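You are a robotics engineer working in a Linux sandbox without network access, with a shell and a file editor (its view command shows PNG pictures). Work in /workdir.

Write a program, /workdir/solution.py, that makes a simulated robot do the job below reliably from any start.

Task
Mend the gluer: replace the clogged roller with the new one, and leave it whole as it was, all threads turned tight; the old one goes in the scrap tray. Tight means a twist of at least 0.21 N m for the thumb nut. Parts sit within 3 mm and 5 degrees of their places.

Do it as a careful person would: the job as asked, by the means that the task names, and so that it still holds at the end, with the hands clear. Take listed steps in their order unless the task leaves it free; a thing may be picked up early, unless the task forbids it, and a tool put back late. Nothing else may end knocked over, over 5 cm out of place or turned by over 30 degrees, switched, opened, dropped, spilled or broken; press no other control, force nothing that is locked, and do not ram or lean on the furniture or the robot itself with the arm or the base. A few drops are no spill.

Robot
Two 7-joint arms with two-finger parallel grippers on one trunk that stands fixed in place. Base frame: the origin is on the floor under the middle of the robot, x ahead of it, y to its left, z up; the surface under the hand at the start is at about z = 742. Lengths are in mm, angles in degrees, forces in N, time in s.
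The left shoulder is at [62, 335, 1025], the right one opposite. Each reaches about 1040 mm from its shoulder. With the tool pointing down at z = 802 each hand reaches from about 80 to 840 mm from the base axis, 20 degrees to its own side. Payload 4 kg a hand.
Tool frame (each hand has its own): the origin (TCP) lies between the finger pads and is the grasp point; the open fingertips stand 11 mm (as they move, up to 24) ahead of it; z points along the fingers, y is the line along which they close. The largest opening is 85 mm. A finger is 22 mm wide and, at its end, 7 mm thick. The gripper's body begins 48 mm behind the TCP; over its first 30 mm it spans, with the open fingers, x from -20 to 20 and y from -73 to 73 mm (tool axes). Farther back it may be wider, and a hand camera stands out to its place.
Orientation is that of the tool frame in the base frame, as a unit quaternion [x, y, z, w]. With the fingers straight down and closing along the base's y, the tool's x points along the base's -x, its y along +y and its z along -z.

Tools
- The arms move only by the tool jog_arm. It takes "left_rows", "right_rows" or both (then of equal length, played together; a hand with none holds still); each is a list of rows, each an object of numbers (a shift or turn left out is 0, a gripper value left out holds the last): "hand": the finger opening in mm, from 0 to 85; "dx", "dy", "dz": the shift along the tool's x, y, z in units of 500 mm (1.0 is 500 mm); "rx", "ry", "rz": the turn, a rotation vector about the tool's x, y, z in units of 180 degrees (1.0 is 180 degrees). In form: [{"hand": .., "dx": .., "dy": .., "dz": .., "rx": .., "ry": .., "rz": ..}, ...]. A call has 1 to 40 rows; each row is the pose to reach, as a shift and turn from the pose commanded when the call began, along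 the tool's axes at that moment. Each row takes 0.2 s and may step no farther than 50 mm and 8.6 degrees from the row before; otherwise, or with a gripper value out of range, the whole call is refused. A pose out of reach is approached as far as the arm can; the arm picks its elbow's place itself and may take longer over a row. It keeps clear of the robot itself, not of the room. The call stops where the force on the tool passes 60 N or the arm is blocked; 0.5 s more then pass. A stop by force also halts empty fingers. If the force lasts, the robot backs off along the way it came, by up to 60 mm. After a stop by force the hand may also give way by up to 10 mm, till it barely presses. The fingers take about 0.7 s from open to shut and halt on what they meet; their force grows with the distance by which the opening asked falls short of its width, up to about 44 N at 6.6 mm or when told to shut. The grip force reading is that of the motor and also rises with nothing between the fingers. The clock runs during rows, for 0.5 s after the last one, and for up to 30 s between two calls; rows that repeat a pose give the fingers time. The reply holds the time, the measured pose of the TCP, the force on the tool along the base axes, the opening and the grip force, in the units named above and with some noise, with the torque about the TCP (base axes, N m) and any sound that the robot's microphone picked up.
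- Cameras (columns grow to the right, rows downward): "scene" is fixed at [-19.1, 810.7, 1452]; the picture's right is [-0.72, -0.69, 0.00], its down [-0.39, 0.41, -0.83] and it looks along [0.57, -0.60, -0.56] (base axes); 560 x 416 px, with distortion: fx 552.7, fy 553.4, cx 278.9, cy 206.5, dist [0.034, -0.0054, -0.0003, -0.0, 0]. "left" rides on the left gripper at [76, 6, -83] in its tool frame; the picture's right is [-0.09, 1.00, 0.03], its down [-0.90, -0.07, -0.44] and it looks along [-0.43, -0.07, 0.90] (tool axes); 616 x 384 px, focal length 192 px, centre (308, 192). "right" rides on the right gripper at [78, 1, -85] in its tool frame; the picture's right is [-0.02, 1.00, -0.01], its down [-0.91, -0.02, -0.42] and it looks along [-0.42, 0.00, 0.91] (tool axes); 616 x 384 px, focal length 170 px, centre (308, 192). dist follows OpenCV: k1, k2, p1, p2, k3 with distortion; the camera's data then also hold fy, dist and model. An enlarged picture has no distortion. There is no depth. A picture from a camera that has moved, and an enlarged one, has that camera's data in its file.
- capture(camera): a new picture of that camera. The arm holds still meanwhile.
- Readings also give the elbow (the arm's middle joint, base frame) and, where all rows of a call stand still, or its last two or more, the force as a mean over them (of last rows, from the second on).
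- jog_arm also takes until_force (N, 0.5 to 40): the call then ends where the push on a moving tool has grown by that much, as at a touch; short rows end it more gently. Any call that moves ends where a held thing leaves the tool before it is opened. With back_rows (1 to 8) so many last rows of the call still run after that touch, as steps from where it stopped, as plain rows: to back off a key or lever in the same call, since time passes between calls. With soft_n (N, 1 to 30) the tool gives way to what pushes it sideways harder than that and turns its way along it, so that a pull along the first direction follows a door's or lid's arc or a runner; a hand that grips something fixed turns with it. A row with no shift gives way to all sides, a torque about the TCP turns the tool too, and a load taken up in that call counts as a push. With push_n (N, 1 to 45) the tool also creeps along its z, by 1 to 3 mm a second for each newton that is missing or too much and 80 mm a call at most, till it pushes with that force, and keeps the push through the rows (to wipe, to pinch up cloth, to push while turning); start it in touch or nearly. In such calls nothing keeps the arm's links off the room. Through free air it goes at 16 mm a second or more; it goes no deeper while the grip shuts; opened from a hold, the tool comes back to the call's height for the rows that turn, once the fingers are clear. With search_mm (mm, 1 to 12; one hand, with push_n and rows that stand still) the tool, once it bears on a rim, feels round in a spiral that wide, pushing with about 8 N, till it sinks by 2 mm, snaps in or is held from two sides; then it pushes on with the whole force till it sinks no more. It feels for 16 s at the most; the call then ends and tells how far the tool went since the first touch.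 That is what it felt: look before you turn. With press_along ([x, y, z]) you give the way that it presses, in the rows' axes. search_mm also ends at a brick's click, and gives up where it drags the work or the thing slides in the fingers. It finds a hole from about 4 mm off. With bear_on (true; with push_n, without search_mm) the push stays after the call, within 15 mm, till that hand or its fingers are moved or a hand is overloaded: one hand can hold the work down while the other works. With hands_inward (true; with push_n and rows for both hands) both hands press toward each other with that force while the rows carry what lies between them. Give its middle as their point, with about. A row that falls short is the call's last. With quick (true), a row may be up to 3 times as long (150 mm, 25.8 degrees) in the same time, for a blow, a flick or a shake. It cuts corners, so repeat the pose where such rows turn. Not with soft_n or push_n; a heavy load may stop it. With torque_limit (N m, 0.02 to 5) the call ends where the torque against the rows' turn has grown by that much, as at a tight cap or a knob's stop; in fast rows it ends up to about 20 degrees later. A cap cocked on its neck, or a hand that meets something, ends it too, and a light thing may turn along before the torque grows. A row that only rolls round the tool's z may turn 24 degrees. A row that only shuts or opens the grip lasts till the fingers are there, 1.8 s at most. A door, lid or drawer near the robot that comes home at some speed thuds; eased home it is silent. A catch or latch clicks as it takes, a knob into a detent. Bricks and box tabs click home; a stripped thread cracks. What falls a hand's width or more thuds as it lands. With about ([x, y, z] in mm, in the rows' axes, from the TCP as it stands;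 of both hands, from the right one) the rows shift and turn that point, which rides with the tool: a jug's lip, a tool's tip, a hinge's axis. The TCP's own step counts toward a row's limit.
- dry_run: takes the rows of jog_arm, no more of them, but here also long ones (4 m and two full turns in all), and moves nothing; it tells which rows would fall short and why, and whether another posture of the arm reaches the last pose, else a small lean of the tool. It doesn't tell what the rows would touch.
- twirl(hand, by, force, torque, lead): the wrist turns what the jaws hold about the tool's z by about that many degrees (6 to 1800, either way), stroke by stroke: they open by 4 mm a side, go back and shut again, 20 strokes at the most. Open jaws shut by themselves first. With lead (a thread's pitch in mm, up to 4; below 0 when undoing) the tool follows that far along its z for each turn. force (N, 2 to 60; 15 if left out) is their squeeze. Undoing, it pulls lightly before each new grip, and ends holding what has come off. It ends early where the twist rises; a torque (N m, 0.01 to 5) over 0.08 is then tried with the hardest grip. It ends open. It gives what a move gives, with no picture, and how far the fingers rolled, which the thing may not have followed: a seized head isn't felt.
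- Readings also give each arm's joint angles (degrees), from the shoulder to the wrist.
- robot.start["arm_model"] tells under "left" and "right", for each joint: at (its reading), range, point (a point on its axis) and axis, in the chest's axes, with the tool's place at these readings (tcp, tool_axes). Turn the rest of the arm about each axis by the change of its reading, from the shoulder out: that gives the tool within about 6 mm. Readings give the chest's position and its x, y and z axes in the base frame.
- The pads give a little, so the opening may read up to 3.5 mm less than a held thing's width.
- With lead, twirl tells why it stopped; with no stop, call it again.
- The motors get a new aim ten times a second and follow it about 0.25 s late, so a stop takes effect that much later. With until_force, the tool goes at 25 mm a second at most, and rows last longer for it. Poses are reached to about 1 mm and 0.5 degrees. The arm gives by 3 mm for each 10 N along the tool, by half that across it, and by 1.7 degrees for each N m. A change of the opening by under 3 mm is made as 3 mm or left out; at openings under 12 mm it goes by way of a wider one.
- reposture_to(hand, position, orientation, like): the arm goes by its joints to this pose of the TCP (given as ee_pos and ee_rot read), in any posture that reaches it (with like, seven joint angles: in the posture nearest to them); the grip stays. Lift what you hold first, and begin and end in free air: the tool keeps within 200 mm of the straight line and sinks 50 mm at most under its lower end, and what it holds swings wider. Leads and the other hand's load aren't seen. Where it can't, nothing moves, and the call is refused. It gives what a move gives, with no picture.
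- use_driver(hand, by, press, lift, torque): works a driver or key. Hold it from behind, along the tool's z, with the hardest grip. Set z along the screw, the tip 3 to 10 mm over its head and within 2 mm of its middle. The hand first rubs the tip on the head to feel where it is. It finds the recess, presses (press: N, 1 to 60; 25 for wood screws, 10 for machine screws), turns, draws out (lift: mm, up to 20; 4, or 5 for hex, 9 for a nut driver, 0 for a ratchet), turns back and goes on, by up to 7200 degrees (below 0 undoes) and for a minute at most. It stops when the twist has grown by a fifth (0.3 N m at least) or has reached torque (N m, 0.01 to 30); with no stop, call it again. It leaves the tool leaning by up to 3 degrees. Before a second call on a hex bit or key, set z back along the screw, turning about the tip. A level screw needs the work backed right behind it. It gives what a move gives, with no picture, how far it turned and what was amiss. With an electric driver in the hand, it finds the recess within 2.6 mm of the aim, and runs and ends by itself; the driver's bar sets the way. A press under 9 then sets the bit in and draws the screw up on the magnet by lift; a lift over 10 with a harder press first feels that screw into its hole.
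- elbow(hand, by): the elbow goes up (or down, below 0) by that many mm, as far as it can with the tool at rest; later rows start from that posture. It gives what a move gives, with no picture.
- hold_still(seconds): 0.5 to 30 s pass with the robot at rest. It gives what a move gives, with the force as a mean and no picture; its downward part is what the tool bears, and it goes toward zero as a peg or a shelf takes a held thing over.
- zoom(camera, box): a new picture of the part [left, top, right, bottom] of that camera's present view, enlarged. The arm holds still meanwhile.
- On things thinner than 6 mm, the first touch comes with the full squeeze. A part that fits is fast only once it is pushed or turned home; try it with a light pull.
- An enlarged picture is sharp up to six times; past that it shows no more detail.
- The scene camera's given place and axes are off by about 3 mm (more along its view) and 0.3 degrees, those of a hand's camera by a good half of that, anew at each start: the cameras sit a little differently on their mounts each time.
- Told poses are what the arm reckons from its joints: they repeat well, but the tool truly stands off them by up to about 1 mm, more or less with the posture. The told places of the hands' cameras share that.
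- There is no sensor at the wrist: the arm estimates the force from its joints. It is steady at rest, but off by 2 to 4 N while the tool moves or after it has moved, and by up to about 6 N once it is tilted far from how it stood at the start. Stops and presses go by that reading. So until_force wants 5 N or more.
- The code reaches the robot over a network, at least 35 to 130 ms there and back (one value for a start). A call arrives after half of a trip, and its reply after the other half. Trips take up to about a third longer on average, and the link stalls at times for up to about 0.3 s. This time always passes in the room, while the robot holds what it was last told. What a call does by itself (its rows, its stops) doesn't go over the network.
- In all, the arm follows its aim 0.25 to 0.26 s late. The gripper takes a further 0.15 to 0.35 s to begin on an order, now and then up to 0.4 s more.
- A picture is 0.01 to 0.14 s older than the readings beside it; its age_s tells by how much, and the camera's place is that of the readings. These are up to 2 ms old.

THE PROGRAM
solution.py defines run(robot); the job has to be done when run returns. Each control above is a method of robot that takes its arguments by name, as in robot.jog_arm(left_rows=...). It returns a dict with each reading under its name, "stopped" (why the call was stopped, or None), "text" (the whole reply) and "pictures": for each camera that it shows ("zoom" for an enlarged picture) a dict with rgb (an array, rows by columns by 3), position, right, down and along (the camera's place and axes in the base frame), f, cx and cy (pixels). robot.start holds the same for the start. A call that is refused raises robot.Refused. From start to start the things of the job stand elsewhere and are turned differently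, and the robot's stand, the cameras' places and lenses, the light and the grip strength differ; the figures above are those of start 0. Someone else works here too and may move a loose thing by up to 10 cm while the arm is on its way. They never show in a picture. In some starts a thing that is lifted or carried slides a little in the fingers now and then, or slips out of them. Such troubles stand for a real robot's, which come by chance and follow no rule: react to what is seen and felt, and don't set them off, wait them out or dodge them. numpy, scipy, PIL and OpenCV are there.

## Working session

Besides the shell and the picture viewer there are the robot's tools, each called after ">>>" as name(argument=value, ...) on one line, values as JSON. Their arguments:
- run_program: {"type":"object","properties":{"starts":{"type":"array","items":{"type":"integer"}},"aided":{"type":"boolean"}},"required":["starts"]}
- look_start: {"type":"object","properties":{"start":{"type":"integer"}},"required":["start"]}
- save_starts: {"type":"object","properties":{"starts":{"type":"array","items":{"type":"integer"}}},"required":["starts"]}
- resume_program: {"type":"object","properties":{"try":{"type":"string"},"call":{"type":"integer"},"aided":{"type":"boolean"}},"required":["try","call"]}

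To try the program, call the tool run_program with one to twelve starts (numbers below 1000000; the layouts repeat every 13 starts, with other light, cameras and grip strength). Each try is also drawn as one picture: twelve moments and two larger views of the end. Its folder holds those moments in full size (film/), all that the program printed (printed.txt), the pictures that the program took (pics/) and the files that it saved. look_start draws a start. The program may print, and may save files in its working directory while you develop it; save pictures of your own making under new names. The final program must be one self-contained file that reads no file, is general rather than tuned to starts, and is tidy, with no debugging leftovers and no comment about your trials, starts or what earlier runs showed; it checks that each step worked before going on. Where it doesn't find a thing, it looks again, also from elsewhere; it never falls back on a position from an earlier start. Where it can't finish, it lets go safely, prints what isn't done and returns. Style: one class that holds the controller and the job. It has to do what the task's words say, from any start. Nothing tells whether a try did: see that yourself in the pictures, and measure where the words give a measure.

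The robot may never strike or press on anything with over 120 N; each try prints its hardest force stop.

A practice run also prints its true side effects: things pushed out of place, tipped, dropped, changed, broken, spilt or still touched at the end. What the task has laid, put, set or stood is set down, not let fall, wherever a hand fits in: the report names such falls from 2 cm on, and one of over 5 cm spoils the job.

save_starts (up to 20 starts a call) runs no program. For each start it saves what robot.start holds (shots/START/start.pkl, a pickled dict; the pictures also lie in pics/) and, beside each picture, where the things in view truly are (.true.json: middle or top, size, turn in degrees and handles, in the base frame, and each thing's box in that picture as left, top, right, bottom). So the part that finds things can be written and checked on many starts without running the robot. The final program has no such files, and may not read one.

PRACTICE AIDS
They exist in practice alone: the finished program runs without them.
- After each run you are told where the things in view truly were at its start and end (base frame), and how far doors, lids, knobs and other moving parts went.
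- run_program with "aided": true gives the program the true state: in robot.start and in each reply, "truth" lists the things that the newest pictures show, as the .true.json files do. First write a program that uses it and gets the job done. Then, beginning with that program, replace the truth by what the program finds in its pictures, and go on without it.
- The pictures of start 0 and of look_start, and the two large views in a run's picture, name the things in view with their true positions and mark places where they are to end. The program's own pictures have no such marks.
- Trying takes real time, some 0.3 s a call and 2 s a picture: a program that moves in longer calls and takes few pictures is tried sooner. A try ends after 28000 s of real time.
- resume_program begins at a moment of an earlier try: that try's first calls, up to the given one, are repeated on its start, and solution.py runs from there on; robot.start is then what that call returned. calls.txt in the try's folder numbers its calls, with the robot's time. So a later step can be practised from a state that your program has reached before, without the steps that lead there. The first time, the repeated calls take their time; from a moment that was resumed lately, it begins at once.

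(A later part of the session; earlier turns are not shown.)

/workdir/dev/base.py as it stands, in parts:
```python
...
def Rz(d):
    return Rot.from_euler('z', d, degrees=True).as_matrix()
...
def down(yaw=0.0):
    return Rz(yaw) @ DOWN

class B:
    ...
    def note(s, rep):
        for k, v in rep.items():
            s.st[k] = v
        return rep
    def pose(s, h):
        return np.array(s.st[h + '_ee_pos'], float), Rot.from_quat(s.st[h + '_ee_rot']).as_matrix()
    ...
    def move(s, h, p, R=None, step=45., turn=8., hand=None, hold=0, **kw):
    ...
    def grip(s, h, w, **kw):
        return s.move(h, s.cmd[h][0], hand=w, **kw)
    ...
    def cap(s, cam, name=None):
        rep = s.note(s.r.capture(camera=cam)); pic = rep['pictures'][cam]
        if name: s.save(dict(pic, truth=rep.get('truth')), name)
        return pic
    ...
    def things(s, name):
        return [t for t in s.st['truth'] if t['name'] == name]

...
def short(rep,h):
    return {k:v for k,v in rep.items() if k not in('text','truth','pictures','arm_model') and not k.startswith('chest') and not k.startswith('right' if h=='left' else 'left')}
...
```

View /workdir/v/a.png

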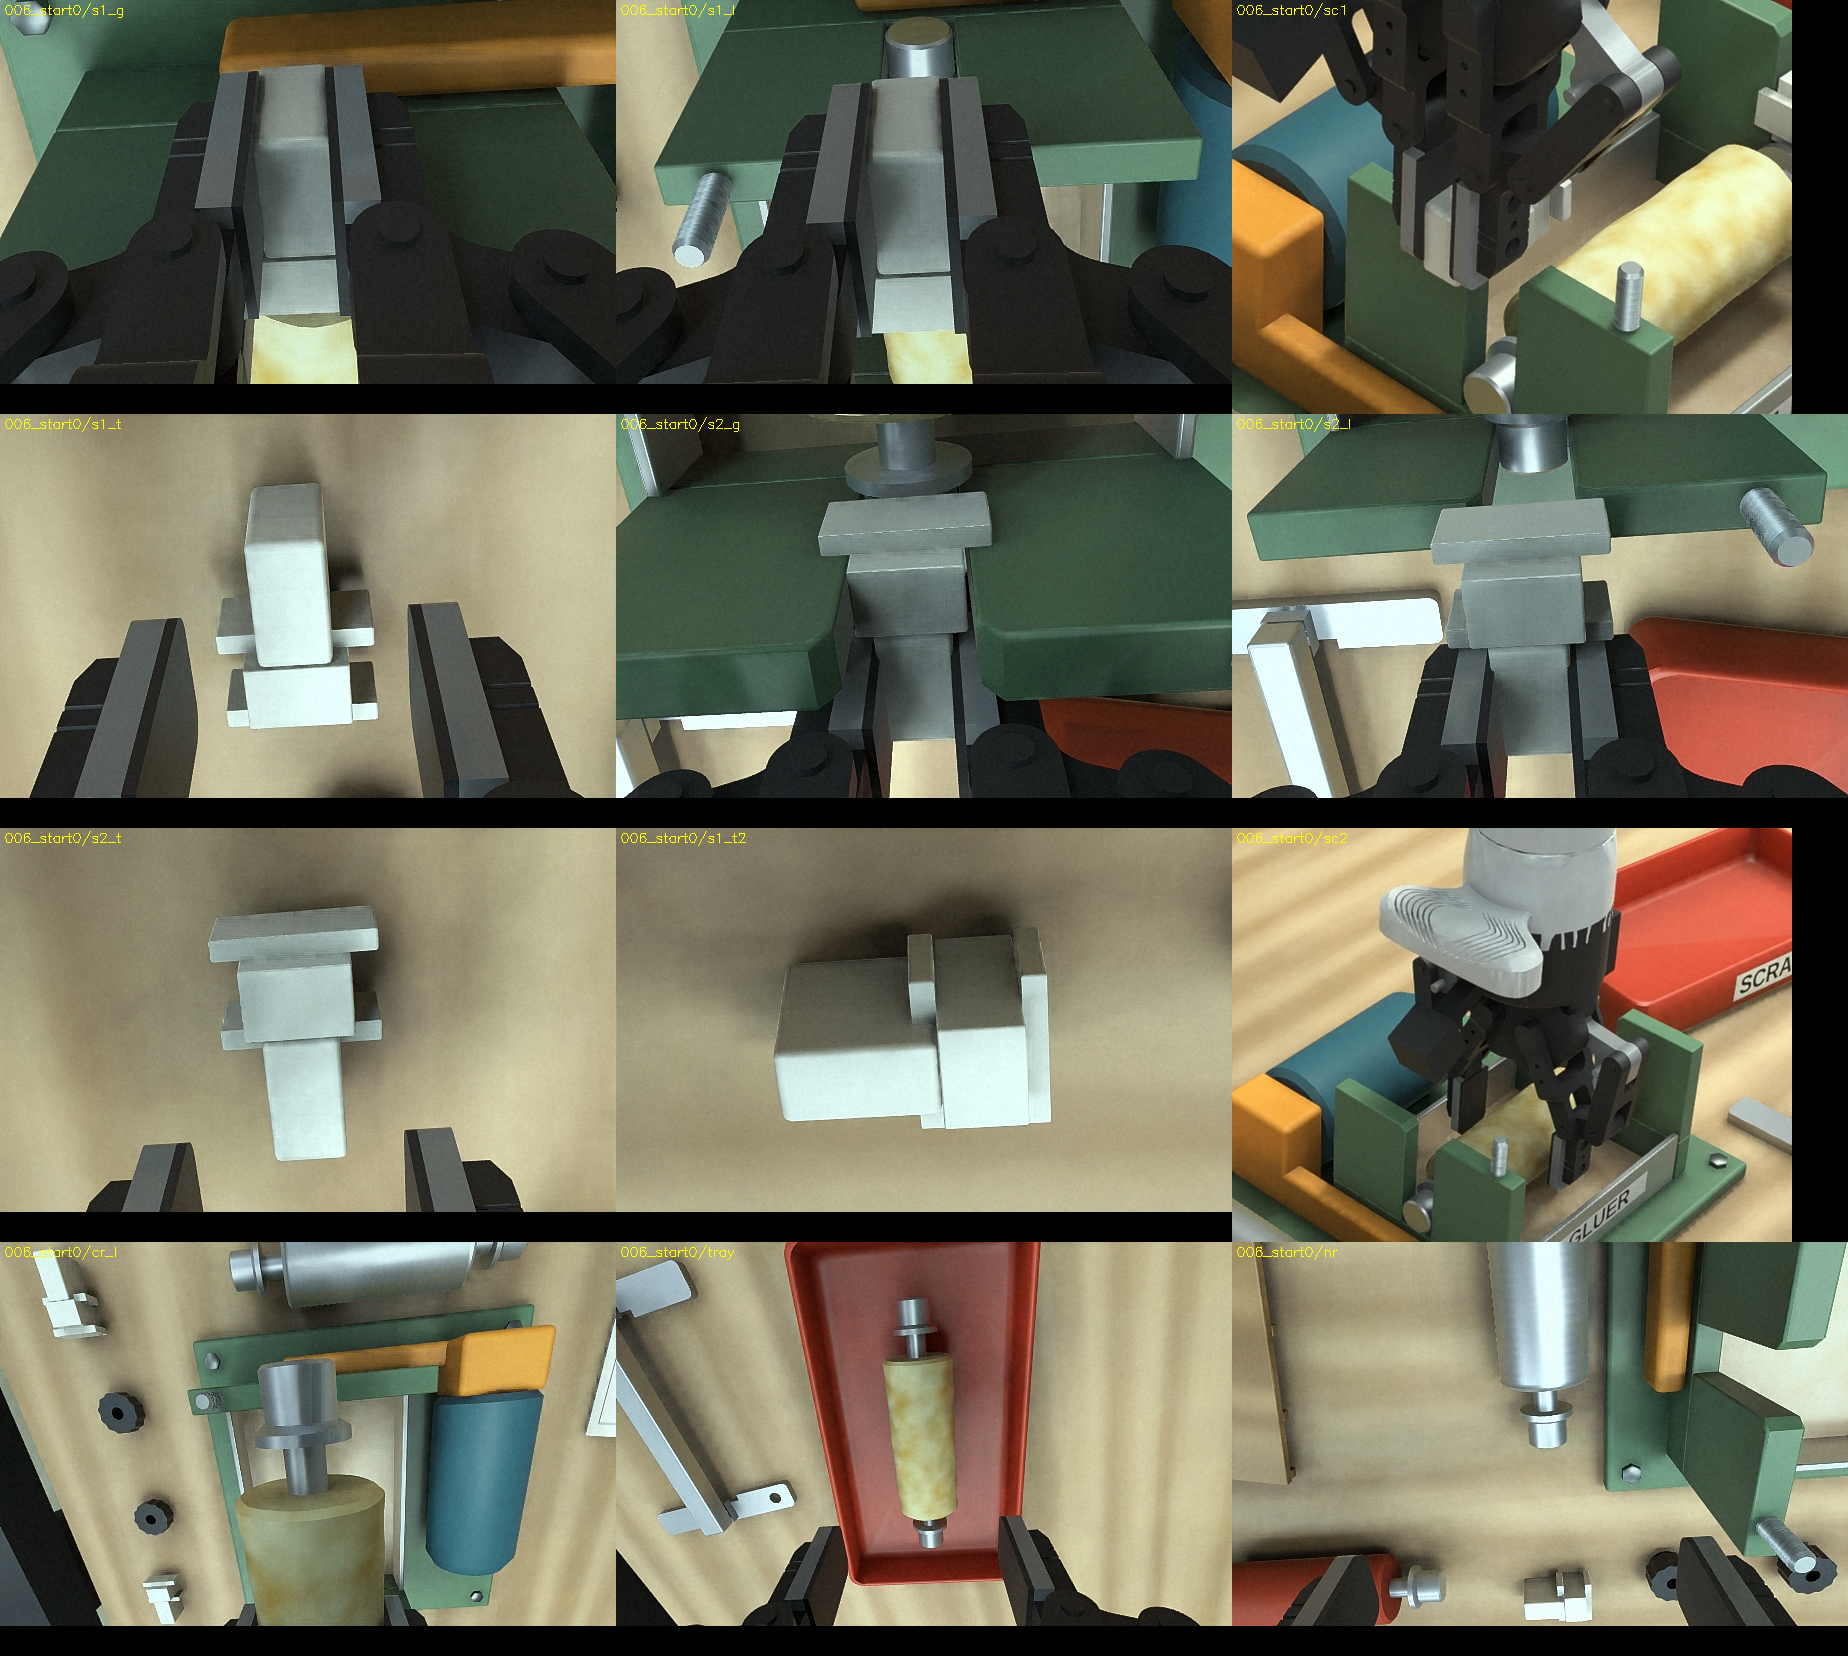

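View /workdir/v/b.png

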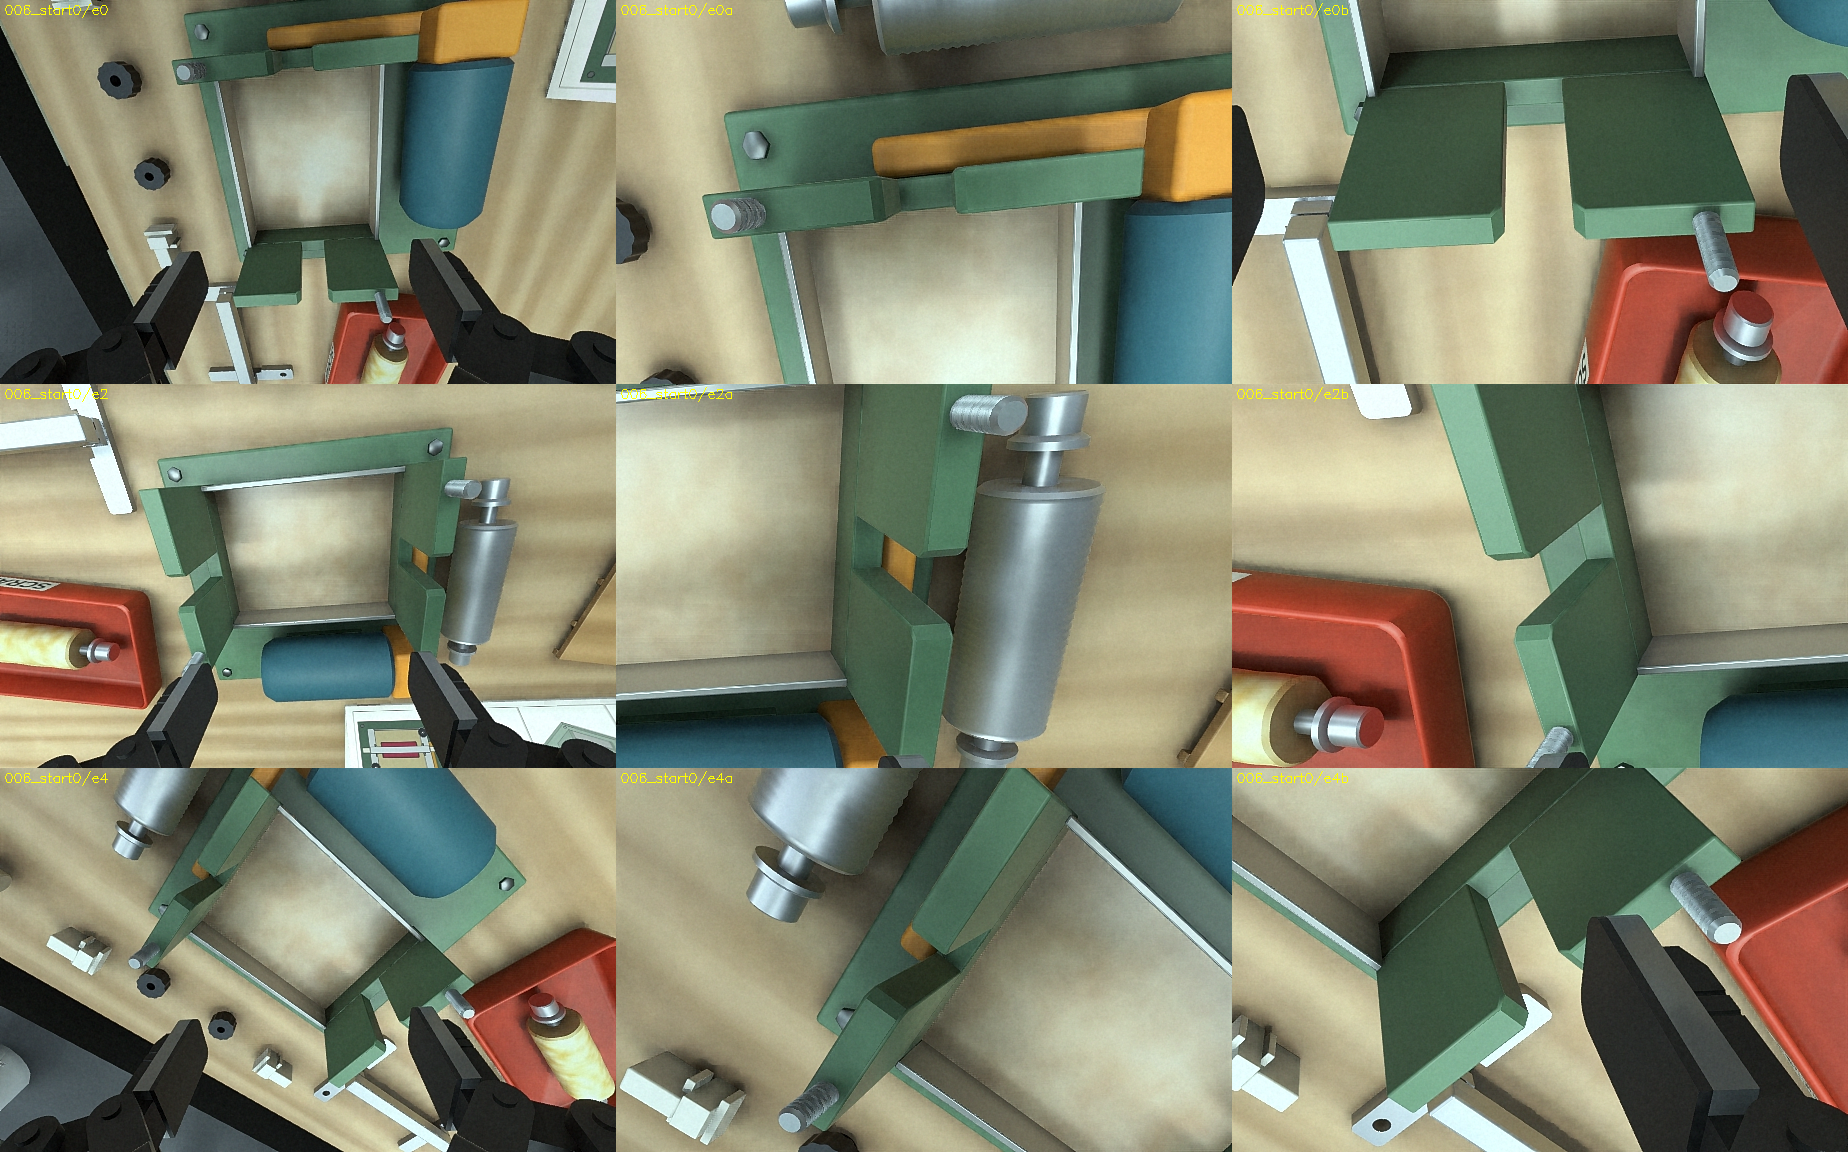

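```bash
cd /workdir; cat > dev/e6.py <<'EOF'
import time
def run(robot):
    b = B(robot)
    h='left'
    def nut():
        b.cap('scene'); print([(t['centre'],t['yaw'],t['tilt'],t['foot_top_z']) for t in b.things('thumb nut') if t['centre'][1]>200])
    b.move(h,[405,231,920],down(-150))
    b.move(h,[405,231,897])
    nut()
    b.move(h,[405,231,880],step=1,until_force=6)
    nut()
    for i in range(5):
        t=time.time()
        rep=b.note(robot.twirl(hand=h,by=1800,force=30,lead=1.25,torque=0.3))
        s=short(rep,h); 
        print(round(time.time()-t),{k:s[k] for k in s if 'elbow' not in k and 'mean' not in k})
        nut()
        if rep['stopped']: break
    b.cmd[h]=b.pose(h)
EOF
cat dev/base.py dev/e6.py > solution.py
```

```text
(no output)
```

>>> resume_program(try="004_start0", call=18, aided=true)

```text
start 0: the program ran to its end; ended at 368 s after 11 calls; force stops 0; side effects: the hand isn't clear of gr press; picture: runs/007_start0/film.png
truly, at the start (base frame, mm): new roller middle [411.0, 304.0, 763.0], turned -180.0 degrees; pressure roller middle [450.0, 155.0, 833.0], turned -90.0 degrees; spacer block middle [451.0, 68.0, 811.0], turned -90.0 degrees; spacer block middle [450.0, 242.0, 811.0], turned 90.0 degrees; bridge bar middle [451.0, 155.0, 858.0], turned -90.0 degrees; thumb nut middle [496.0, 78.0, 860.0], turned -90.0 degrees; thumb nut middle [405.0, 231.0, 861.0], turned -1.0 degrees; clogged roller middle [451.0, 155.0, 789.0], turned -90.0 degrees; scrap tray top [522.0, -133.0, 746.0], turned -101.0 degrees; roller cradle middle [498.0, 482.0, 748.0], turned -101.0 degrees; scrap tray middle [522.0, -133.0, 761.0], turned -101.0 degrees; leaflet middle [739.0, 380.0, 866.0], turned -91.0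 degrees
truly, at the end (base frame, mm): new roller middle [411.0, 304.0, 763.0], turned -180.0 degrees; pressure roller middle [450.0, 155.0, 833.0], turned -90.0 degrees; spacer block middle [451.0, 68.0, 811.0], turned -90.0 degrees; spacer block middle [450.0, 242.0, 811.0], turned 90.0 degrees; bridge bar middle [451.0, 155.0, 858.0], turned -90.0 degrees; thumb nut middle [496.0, 78.0, 860.0], turned -90.0 degrees; thumb nut middle [405.0, 231.0, 860.0], turned 130.0 degrees; clogged roller middle [451.0, 155.0, 789.0], turned -90.0 degrees; scrap tray top [522.0, -133.0, 746.0], turned -101.0 degrees; roller cradle middle [498.0, 482.0, 748.0], turned -101.0 degrees; leaflet middle [739.0, 380.0, 866.0], turned -91.0 degrees; scrap tray middle [522.0, -133.0, 761.0], turned -101.0 degrees
left move [405 231 920] err [ 0.3 -0.2  0.7] [-0.03  0.11  0.02] F [0.6, 0.6, 0.3] [-0.21, 0.0, 0.11] w 26.7 44.2 stop None t 182.4
left move [405 231 897] err [-0.3  0.1 -0.1] [-0.03  0.11  0.16] F [2.0, -0.5, 1.4] [-0.12, 0.27, 0.17] w 26.7 43.6 stop None t 183.1
[([404.0, 231.0, 879.0], 121.0, 1, [869.0, 888.0])]
left move [405 231 880] err [0.7 0.6 5.6] [0.11 0.03 0.16] F [-0.1, 0.9, 0.6] [-0.09, -0.08, 0.11] w 26.7 43.5 stop stopped in row 15 (left hand): the force on the tool changed by as much as was asked; the commanded pose now lies on the row's line, as far along as the tool got t 186.8
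[([405.0, 231.0, 867.0], 121.0, 0, [858.0, 876.0])]
46 {'stopped': None, 'clock': 254.3, 'left_ee_pos': [405.7, 231.0, 882.8], 'left_ee_rot': [0.576, 0.818, -0.005, 0.0], 'left_force': [1.2, 0.9, -1.2], 'left_moment': [-0.04, 0.22, 0.09], 'left_grip_width': 40.5, 'left_grasp_force': 0.0, 'left_joint angles': [-33.8, 53.7, -86.5, 114.8, 56.7, 72.6, 175.7], 'fingers rolled': 1000.0, 'strokes': 6}
[([405.0, 231.0, 864.0], -160.0, 0, [854.0, 873.0])]
40 {'stopped': None, 'clock': 314.9, 'left_ee_pos': [405.5, 231.0, 880.5], 'left_ee_rot': [0.575, 0.818, 0.002, -0.004], 'left_force': [0.3, -0.8, 0.4], 'left_moment': [0.02, 0.01, 0.19], 'left_grip_width': 40.5, 'left_grasp_force': 0.0, 'left_joint angles': [-32.9, 53.0, -85.3, 114.9, 56.7, 72.2, 175.3], 'fingers rolled': 720.0, 'strokes': 5}
[([405.0, 231.0, 861.0], -160.0, 0, [852.0, 871.0])]
41 {'stopped': 'the twist at the wrist rose to the torque asked for', 'clock': 368.0, 'left_ee_pos': [405.7, 231.5, 880.2], 'left_ee_rot': [-0.691, 0.722, 0.004, -0.004], 'left_force': [1.1, -0.3, 1.0], 'left_moment': [-0.15, 0.35, 0.14], 'left_grip_width': 40.0, 'left_grasp_force': 0.1, 'left_joint angles': [-13.5, 25.9, -39.1, 115.3, 21.9, 46.7, 54.4], 'fingers rolled': 440.0, 'strokes': 5}
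[([405.0, 231.0, 860.0], 130.0, 0, [850.0, 869.0])]
```

```bash
cd /workdir; tail -12 runs/007_start0/calls.txt; cat > dev/e7.py <<'EOF'
import time
def run(robot):
    b = B(robot)
    h='left'
    def nut():
        b.cap('scene'); print([(t['centre'],t['yaw'],t['tilt'],t['foot_top_z']) for t in b.things('thumb nut') if t['centre'][1]>200], b.st['left_joint angles'])
    def roll(by,step=22,dz=0,hold=0,**kw):
        n=int(np.ceil(abs(by)/step))
        rows=[{'rz':by*i/n/180,'dz':dz*i/n/500} for i in range(1,n+1)]
        rows+= [rows[-1]]*hold
        rep=b.note(robot.jog_arm(left_rows=rows,**kw))
        p,R=b.pose(h)
        print('roll',by,np.round(p,1),'yaw',round(np.degrees(np.arctan2(-R[1,0],-R[0,0])),1),rep['left_force'],rep['left_moment'],rep['left_grip_width'],rep['left_grasp_force'],rep['stopped'],rep['clock'],rep.get('sound'), rep['left_joint angles'][2::4])
        if rep['stopped']: b.cmd[h]=b.pose(h)
        else: b.cmd[h]=(b.cmd[h][0]+b.cmd[h][1][:,2]*dz,b.cmd[h][1]@Rz(by))
        return rep
    roll(-270)
    nut()
    b.grip(h,0)
    roll(240,dz=240/360*1.25,torque_limit=0.15)
    nut()
    b.grip(h,38)
    roll(-240)
    b.grip(h,0)
    roll(120,dz=0.4,torque_limit=0.25)
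    nut()
    for i in range(30):
        rep=roll(5,step=5,hold=2)
        if rep['left_moment'][2]>0.9: break
        if i%5==4: nut()
    nut()
    print(rep['text'])
    for i in range(12):
        rep=roll(-3,step=3,hold=2)
    nut()
EOF
cat dev/base.py dev/e7.py > solution.py
```

```text
18 177.2 s zoom
19 182.4 s jog_arm
20 183.1 s jog_arm
21 183.2 s capture
22 186.8 s jog_arm
23 186.9 s capture
24 254.3 s twirl
25 254.3 s capture
26 314.9 s twirl
27 314.9 s capture
28 368.0 s twirl
29 368.1 s capture
```

>>> resume_program(try="007_start0", call=27, aided=true)

```text
start 0: the program ran to its end; ended at 382 s after 60 calls; force stops 0; side effects: gr nut is still touched; picture: runs/008_start0/film.png
truly, at the start (base frame, mm): new roller middle [411.0, 304.0, 763.0], turned -180.0 degrees; pressure roller middle [450.0, 155.0, 833.0], turned -90.0 degrees; spacer block middle [451.0, 68.0, 811.0], turned -90.0 degrees; spacer block middle [450.0, 242.0, 811.0], turned 90.0 degrees; bridge bar middle [451.0, 155.0, 858.0], turned -90.0 degrees; thumb nut middle [496.0, 78.0, 860.0], turned -90.0 degrees; thumb nut middle [405.0, 231.0, 861.0], turned -1.0 degrees; clogged roller middle [451.0, 155.0, 789.0], turned -90.0 degrees; scrap tray top [522.0, -133.0, 746.0], turned -101.0 degrees; roller cradle middle [498.0, 482.0, 748.0], turned -101.0 degrees; scrap tray middle [522.0, -133.0, 761.0], turned -101.0 degrees; leaflet middle [739.0, 380.0, 866.0], turned -91.0 degrees
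truly, at the end (base frame, mm): new roller middle [411.0, 304.0, 763.0], turned -180.0 degrees; pressure roller middle [450.0, 155.0, 833.0], turned -90.0 degrees; spacer block middle [451.0, 68.0, 811.0], turned -90.0 degrees; spacer block middle [450.0, 242.0, 811.0], turned 90.0 degrees; bridge bar middle [451.0, 155.0, 858.0], turned -90.0 degrees; thumb nut middle [496.0, 78.0, 860.0], turned -90.0 degrees; thumb nut middle [405.0, 231.0, 860.0], turned 127.0 degrees; clogged roller middle [451.0, 155.0, 789.0], turned -90.0 degrees; scrap tray top [522.0, -133.0, 746.0], turned -101.0 degrees; roller cradle middle [498.0, 482.0, 748.0], turned -101.0 degrees; leaflet middle [739.0, 380.0, 866.0], turned -91.0 degrees; scrap tray middle [522.0, -133.0, 761.0], turned -101.0 degrees
860.0], 104.0, 0, [850.0, 869.0])] [-33.0, 53.3, -85.3, 115.0, 57.0, 72.1, 174.9]
[([405.0, 231.0, 860.0], 104.0, 0, [850.0, 869.0])] [-33.0, 53.3, -85.3, 115.0, 57.0, 72.1, 174.9]
clock: 368.1
left_ee_pos: [405.8, 230.8, 879.0]
left_ee_rot: [0.573, 0.82, 0.0, -0.003]
left_force: [1.6, -0.1, 0.4]
left_mean force: [-0.56, 0.46, 0.36]
left_moment: [-0.2, 0.61, 0.61]
left_grip_width: 26.7
left_grasp_force: 43.3
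left_joint angles: [-33.0, 53.3, -85.3, 115.0, 57.0, 72.1, 174.9]
left_elbow: [334.1, 521.1, 1281.0]
right_ee_pos: [373.8, -299.2, 1100.1]
right_ee_rot: [0.0, 1.0, 0.0, -0.001]
right_force: [0.3, -0.4, -0.9]
right_mean force: [0.26, -0.39, -0.88]
right_moment: [0.17, -0.17, 0.04]
right_grip_width: 85.3
right_grasp_force: 0.1
right_joint angles: [14.8, 0.2, 9.5, 96.4, 0.0, 83.5, 174.7]
right_elbow: [63.9, -335.0, 1446.0]
left joints allow a turn about the tool's z of: [10.0, -360.0]
chest position: [0.1, 0.1, 1024.8]
chest axes: [[1.0, 0.0, 0.0], [0.0, 1.0, 0.0], [0.0, 0.0, 1.0]]
roll -3 [405.8 230.8 879. ] yaw -67.4 [1.3, -0.5, -1.8] [-0.15, 0.05, 0.24] 26.5 43.6 None 369.4 None [-86.2, 171.6]
roll -3 [405.9 230.6 879. ] yaw -64.4 [0.7, 1.5, 0.6] [-0.31, 0.33, 0.02] 26.5 43.8 None 370.5 None [-85.6, 169.1]
roll -3 [405.9 230.5 879. ] yaw -61.6 [-0.2, 0.1, -1.4] [-0.15, -0.07, -0.02] 26.0 44.1 None 371.7 None [-85.1, 166.7]
roll -3 [405.9 230.6 879. ] yaw -58.9 [-0.4, -0.9, -0.2] [0.02, -0.38, 0.08] 26.0 43.7 None 372.8 None [-84.5, 164.5]
roll -3 [406.  230.4 879. ] yaw -55.9 [3.2, 0.0, 0.3] [-0.17, 0.46, -0.19] 26.5 43.9 None 374.0 None [-84.0, 161.9]
roll -3 [406.1 230.4 879. ] yaw -53.0 [3.5, 0.2, -0.3] [-0.23, 0.44, -0.03] 26.5 44.0 None 375.1 None [-83.4, 159.5]
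roll -3 [406.1 230.4 879. ] yaw -50.1 [2.2, 0.4, -0.3] [-0.28, 0.25, -0.21] 26.5 43.6 None 376.3 None [-82.8, 156.9]
roll -3 [406.1 230.5 879. ] yaw -46.8 [1.9, 1.8, -1.1] [-0.49, 0.42, -0.28] 26.5 44.0 None 377.5 None [-82.2, 154.3]
roll -3 [406.2 230.5 879. ] yaw -43.7 [0.5, 0.3, -1.6] [-0.22, -0.15, -0.05] 26.5 43.6 None 378.6 None [-81.5, 151.8]
roll -3 [406.2 230.5 878.9] yaw -40.2 [0.1, -0.7, -1.1] [0.12, -0.16, -0.18] 26.5 44.0 None 379.8 None [-80.8, 148.9]
roll -3 [406.2 230.6 878.9] yaw -37.4 [1.2, 0.0, -1.0] [0.12, 0.16, 0.05] 26.5 44.0 None 380.9 None [-80.2, 146.5]
roll -3 [406.2 230.6 878.9] yaw -34.4 [0.1, 2.4, 0.4] [-0.57, 0.15, -0.22] 26.5 43.8 None 382.1 None [-79.5, 143.9]
[([405.0, 231.0, 860.0], 127.0, 0, [850.0, 869.0])] [-32.3, 47.9, -79.5, 115.0, 52.9, 66.3, 143.9]
```

```bash
cd /workdir; head -32 runs/008_start0/printed.txt | cut -c1-260
```

```text
roll -270 [405.9 230.2 880.6] yaw -160.0 [1.4, 1.3, -0.2] [-0.1, 0.3, 0.24] 40.5 0.1 None 319.3 None [44.9, -10.6]
[([405.0, 231.0, 861.0], -160.0, 0, [852.0, 871.0])] [49.3, 24.4, 44.9, 117.5, -23.5, 47.5, -10.6]
left move [405.8 230.9 880.3] err [-0.1  0.8  0.5] [-0.44  0.34  0.25] F [-0.2, 2.7, 0.3] [0.12, 0.19, 0.22] w 26.7 43.6 stop None t 320.5
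roll 240 [405.7 231.  879.9] yaw -40.4 [-4.2, 5.2, 2.3] [-0.29, -0.01, 0.02] 26.7 43.7 None 324.1 None [-96.5, 137.2]
[([405.0, 231.0, 861.0], -40.0, 0, [851.0, 870.0])] [-32.3, 64.4, -96.5, 115.2, 64.1, 85.0, 137.2]
left move [405.8 230.9 879.5] err [-0.1   0.09  0.43] [-0.2  -0.21 -0.29] F [0.4, 2.4, 2.5] [-0.42, 0.01, 0.0] w 38.4 0.1 stop None t 326.2
roll -240 [406.1 229.6 879.5] yaw -160.2 [0.5, 0.8, -0.6] [-0.21, 0.33, 0.1] 38.4 0.1 None 329.8 None [79.7, 14.9]
left move [405.8 230.9 879.5] err [-0.2   0.79 -0.07] [-0.15  0.04  0.13] F [-0.2, 3.2, 0.6] [-0.17, 0.3, 0.09] w 26.7 43.2 stop None t 331.0
roll 120 [405.5 231.  878.9] yaw 79.5 [-2.2, 0.4, 0.4] [-0.03, -0.13, 0.18] 26.7 44.3 None 332.9 None [-7.5, 80.2]
[([405.0, 231.0, 860.0], -160.0, 0, [851.0, 870.0])] [10.2, 20.7, -7.5, 116.8, 4.4, 42.7, 80.2]
roll 5 [405.6 231.1 878.9] yaw 74.4 [-1.4, 1.7, 0.6] [-0.16, -0.01, 0.41] 26.7 43.7 None 334.1 None [-8.9, 84.8]
roll 5 [405.6 231.1 878.8] yaw 69.5 [-1.3, 1.2, 1.3] [-0.02, 0.06, 0.18] 26.7 43.7 None 335.3 None [-10.2, 89.0]
roll 5 [405.5 231.1 878.8] yaw 64.6 [0.0, 1.8, -0.5] [-0.27, 0.32, 0.23] 26.7 44.5 None 336.5 None [-11.5, 93.2]
roll 5 [405.5 231.1 878.8] yaw 59.7 [-1.7, 1.1, 0.6] [-0.08, 0.09, 0.21] 26.7 43.4 None 337.7 None [-12.7, 97.2]
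roll 5 [405.5 231.1 878.8] yaw 54.8 [-0.8, 1.5, -0.4] [-0.09, 0.22, 0.19] 26.7 43.8 None 338.8 None [-14.1, 101.5]
[([405.0, 231.0, 860.0], 175.0, 0, [851.0, 870.0])] [4.9, 21.3, -14.1, 116.5, 7.6, 43.1, 101.5]
roll 5 [405.5 231.1 878.8] yaw 49.5 [0.9, 2.6, 0.1] [-0.22, 0.42, 0.26] 26.7 43.4 None 340.1 None [-15.5, 106.0]
roll 5 [405.5 231.1 878.8] yaw 44.4 [-1.9, 1.8, 0.6] [-0.16, 0.03, 0.21] 26.7 43.4 None 341.2 None [-16.9, 110.3]
roll 5 [405.5 231.1 878.7] yaw 39.7 [-1.0, 1.7, 0.1] [-0.18, 0.27, 0.39] 26.7 43.4 None 342.4 None [-18.2, 114.3]
roll 5 [405.5 231.1 878.7] yaw 34.9 [-1.4, 1.0, 0.6] [-0.03, 0.28, 0.25] 26.7 44.0 None 343.6 None [-19.5, 118.3]
roll 5 [405.5 231.1 878.7] yaw 29.5 [-0.2, 0.7, 1.6] [0.01, 0.39, 0.23] 26.7 43.5 None 344.8 None [-21.0, 122.8]
[([405.0, 231.0, 860.0], 150.0, 0, [851.0, 869.0])] [-0.3, 22.1, -21.0, 116.4, 11.5, 43.5, 122.8]
roll 5 [405.5 231.1 878.7] yaw 24.7 [0.1, 0.8, -0.8] [-0.04, 0.39, 0.28] 26.7 43.9 None 346.0 None [-22.3, 126.9]
roll 5 [405.5 231.1 878.7] yaw 19.8 [-3.2, 0.9, 1.3] [0.16, 0.08, 0.06] 26.7 43.8 None 347.1 None [-23.6, 131.1]
roll 5 [405.6 231.  878.7] yaw 14.7 [-1.0, 1.4, 0.1] [-0.03, 0.21, 0.15] 26.7 43.5 None 348.3 None [-24.9, 135.2]
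roll 5 [405.6 231.  878.6] yaw 9.8 [-4.0, 2.2, 0.1] [-0.12, -0.02, 0.32] 26.7 43.6 None 349.4 None [-26.3, 139.4]
roll 5 [405.6 231.  878.6] yaw 4.9 [-1.4, 3.2, 0.3] [-0.52, 0.53, -0.01] 26.7 43.4 None 350.6 None [-27.7, 143.3]
[([405.0, 231.0, 860.0], 126.0, 0, [850.0, 869.0])] [-5.2, 23.4, -27.7, 115.9, 15.5, 44.6, 143.3]
roll 5 [405.7 231.  878.6] yaw 0.2 [-0.9, 1.7, -0.1] [0.09, 0.38, 0.16] 26.7 44.1 None 351.8 None [-29.0, 147.3]
roll 5 [406.7 231.3 878.5] yaw -5.3 [1.8, 2.0, 1.1] [-0.23, 0.27, 0.17] 26.7 44.4 None 353.0 None [-30.5, 151.7]
roll 5 [405.6 231.1 878.6] yaw -10.2 [0.4, 3.3, 0.6] [-0.28, 0.19, 0.02] 26.5 43.4 None 354.1 None [-31.9, 155.6]
roll 5 [406.  231.1 878.6] yaw -15.1 [-1.0, 5.1, -0.2] [-0.62, 0.32, 0.25] 26.0 44.1 None 355.3 None [-33.4, 160.0]
```

```bash
cd /workdir; sed -n 33,47p runs/008_start0/printed.txt | cut -c1-200
```

```text
roll 5 [406.  231.1 878.6] yaw -19.9 [0.8, 1.2, -0.7] [0.06, 0.16, 0.26] 26.0 44.0 None 356.4 None [-34.9, 164.0]
[([405.0, 231.0, 860.0], 116.0, 0, [850.0, 869.0])] [-10.6, 24.9, -34.9, 115.7, 19.6, 45.4, 164.0]
roll 5 [406.  231.1 878.6] yaw -24.7 [1.2, -0.9, 0.8] [-0.08, 0.42, 0.27] 26.0 44.3 None 357.6 None [-38.2, 166.5]
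roll 5 [406.  231.  878.6] yaw -29.5 [0.5, -1.1, 0.4] [0.27, 0.07, 0.29] 26.5 44.3 None 358.8 None [-43.2, 167.9]
roll 5 [405.9 231.  878.6] yaw -34.4 [1.3, 0.0, 0.6] [-0.05, 0.61, 0.28] 26.5 44.0 None 360.0 None [-48.2, 169.0]
roll 5 [405.9 231.  878.6] yaw -39.6 [-0.5, 2.3, 2.6] [-0.01, 0.28, 0.55] 26.7 43.5 None 361.1 None [-53.1, 170.3]
roll 5 [406.1 230.8 878.7] yaw -44.7 [0.1, 0.0, 1.1] [0.15, 0.06, 0.27] 26.7 44.3 None 362.3 None [-57.6, 172.1]
[([405.0, 231.0, 860.0], 105.0, 0, [850.0, 869.0])] [-24.5, 33.0, -57.6, 115.3, 35.9, 51.9, 172.1]
roll 5 [406.  230.7 878.8] yaw -50.2 [-0.5, 0.9, -1.1] [-0.04, -0.19, 0.07] 26.7 43.5 None 363.5 None [-62.7, 173.4]
roll 5 [405.9 230.8 878.9] yaw -55.3 [-0.1, -0.9, -0.4] [0.0, -0.18, 0.05] 26.5 43.6 None 364.6 None [-66.7, 175.3]
roll 5 [405.7 231.  879. ] yaw -59.7 [-0.3, -1.5, 0.5] [0.19, -0.06, 0.36] 26.0 43.9 None 365.8 None [-72.8, 174.7]
roll 5 [405.7 231.  879. ] yaw -64.4 [-0.9, 0.3, 0.3] [-0.2, -0.23, 0.69] 26.5 43.3 None 366.9 None [-78.9, 174.4]
roll 5 [405.8 230.8 879. ] yaw -69.9 [1.6, -0.1, 0.4] [-0.2, 0.61, 0.61] 26.7 43.3 None 368.1 None [-85.3, 174.9]
[([405.0, 231.0, 860.0], 104.0, 0, [850.0, 869.0])] [-33.0, 53.3, -85.3, 115.0, 57.0, 72.1, 174.9]
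[([405.0, 231.0, 860.0], 104.0, 0, [850.0, 869.0])] [-33.0, 53.3, -85.3, 115.0, 57.0, 72.1, 174.9]
```

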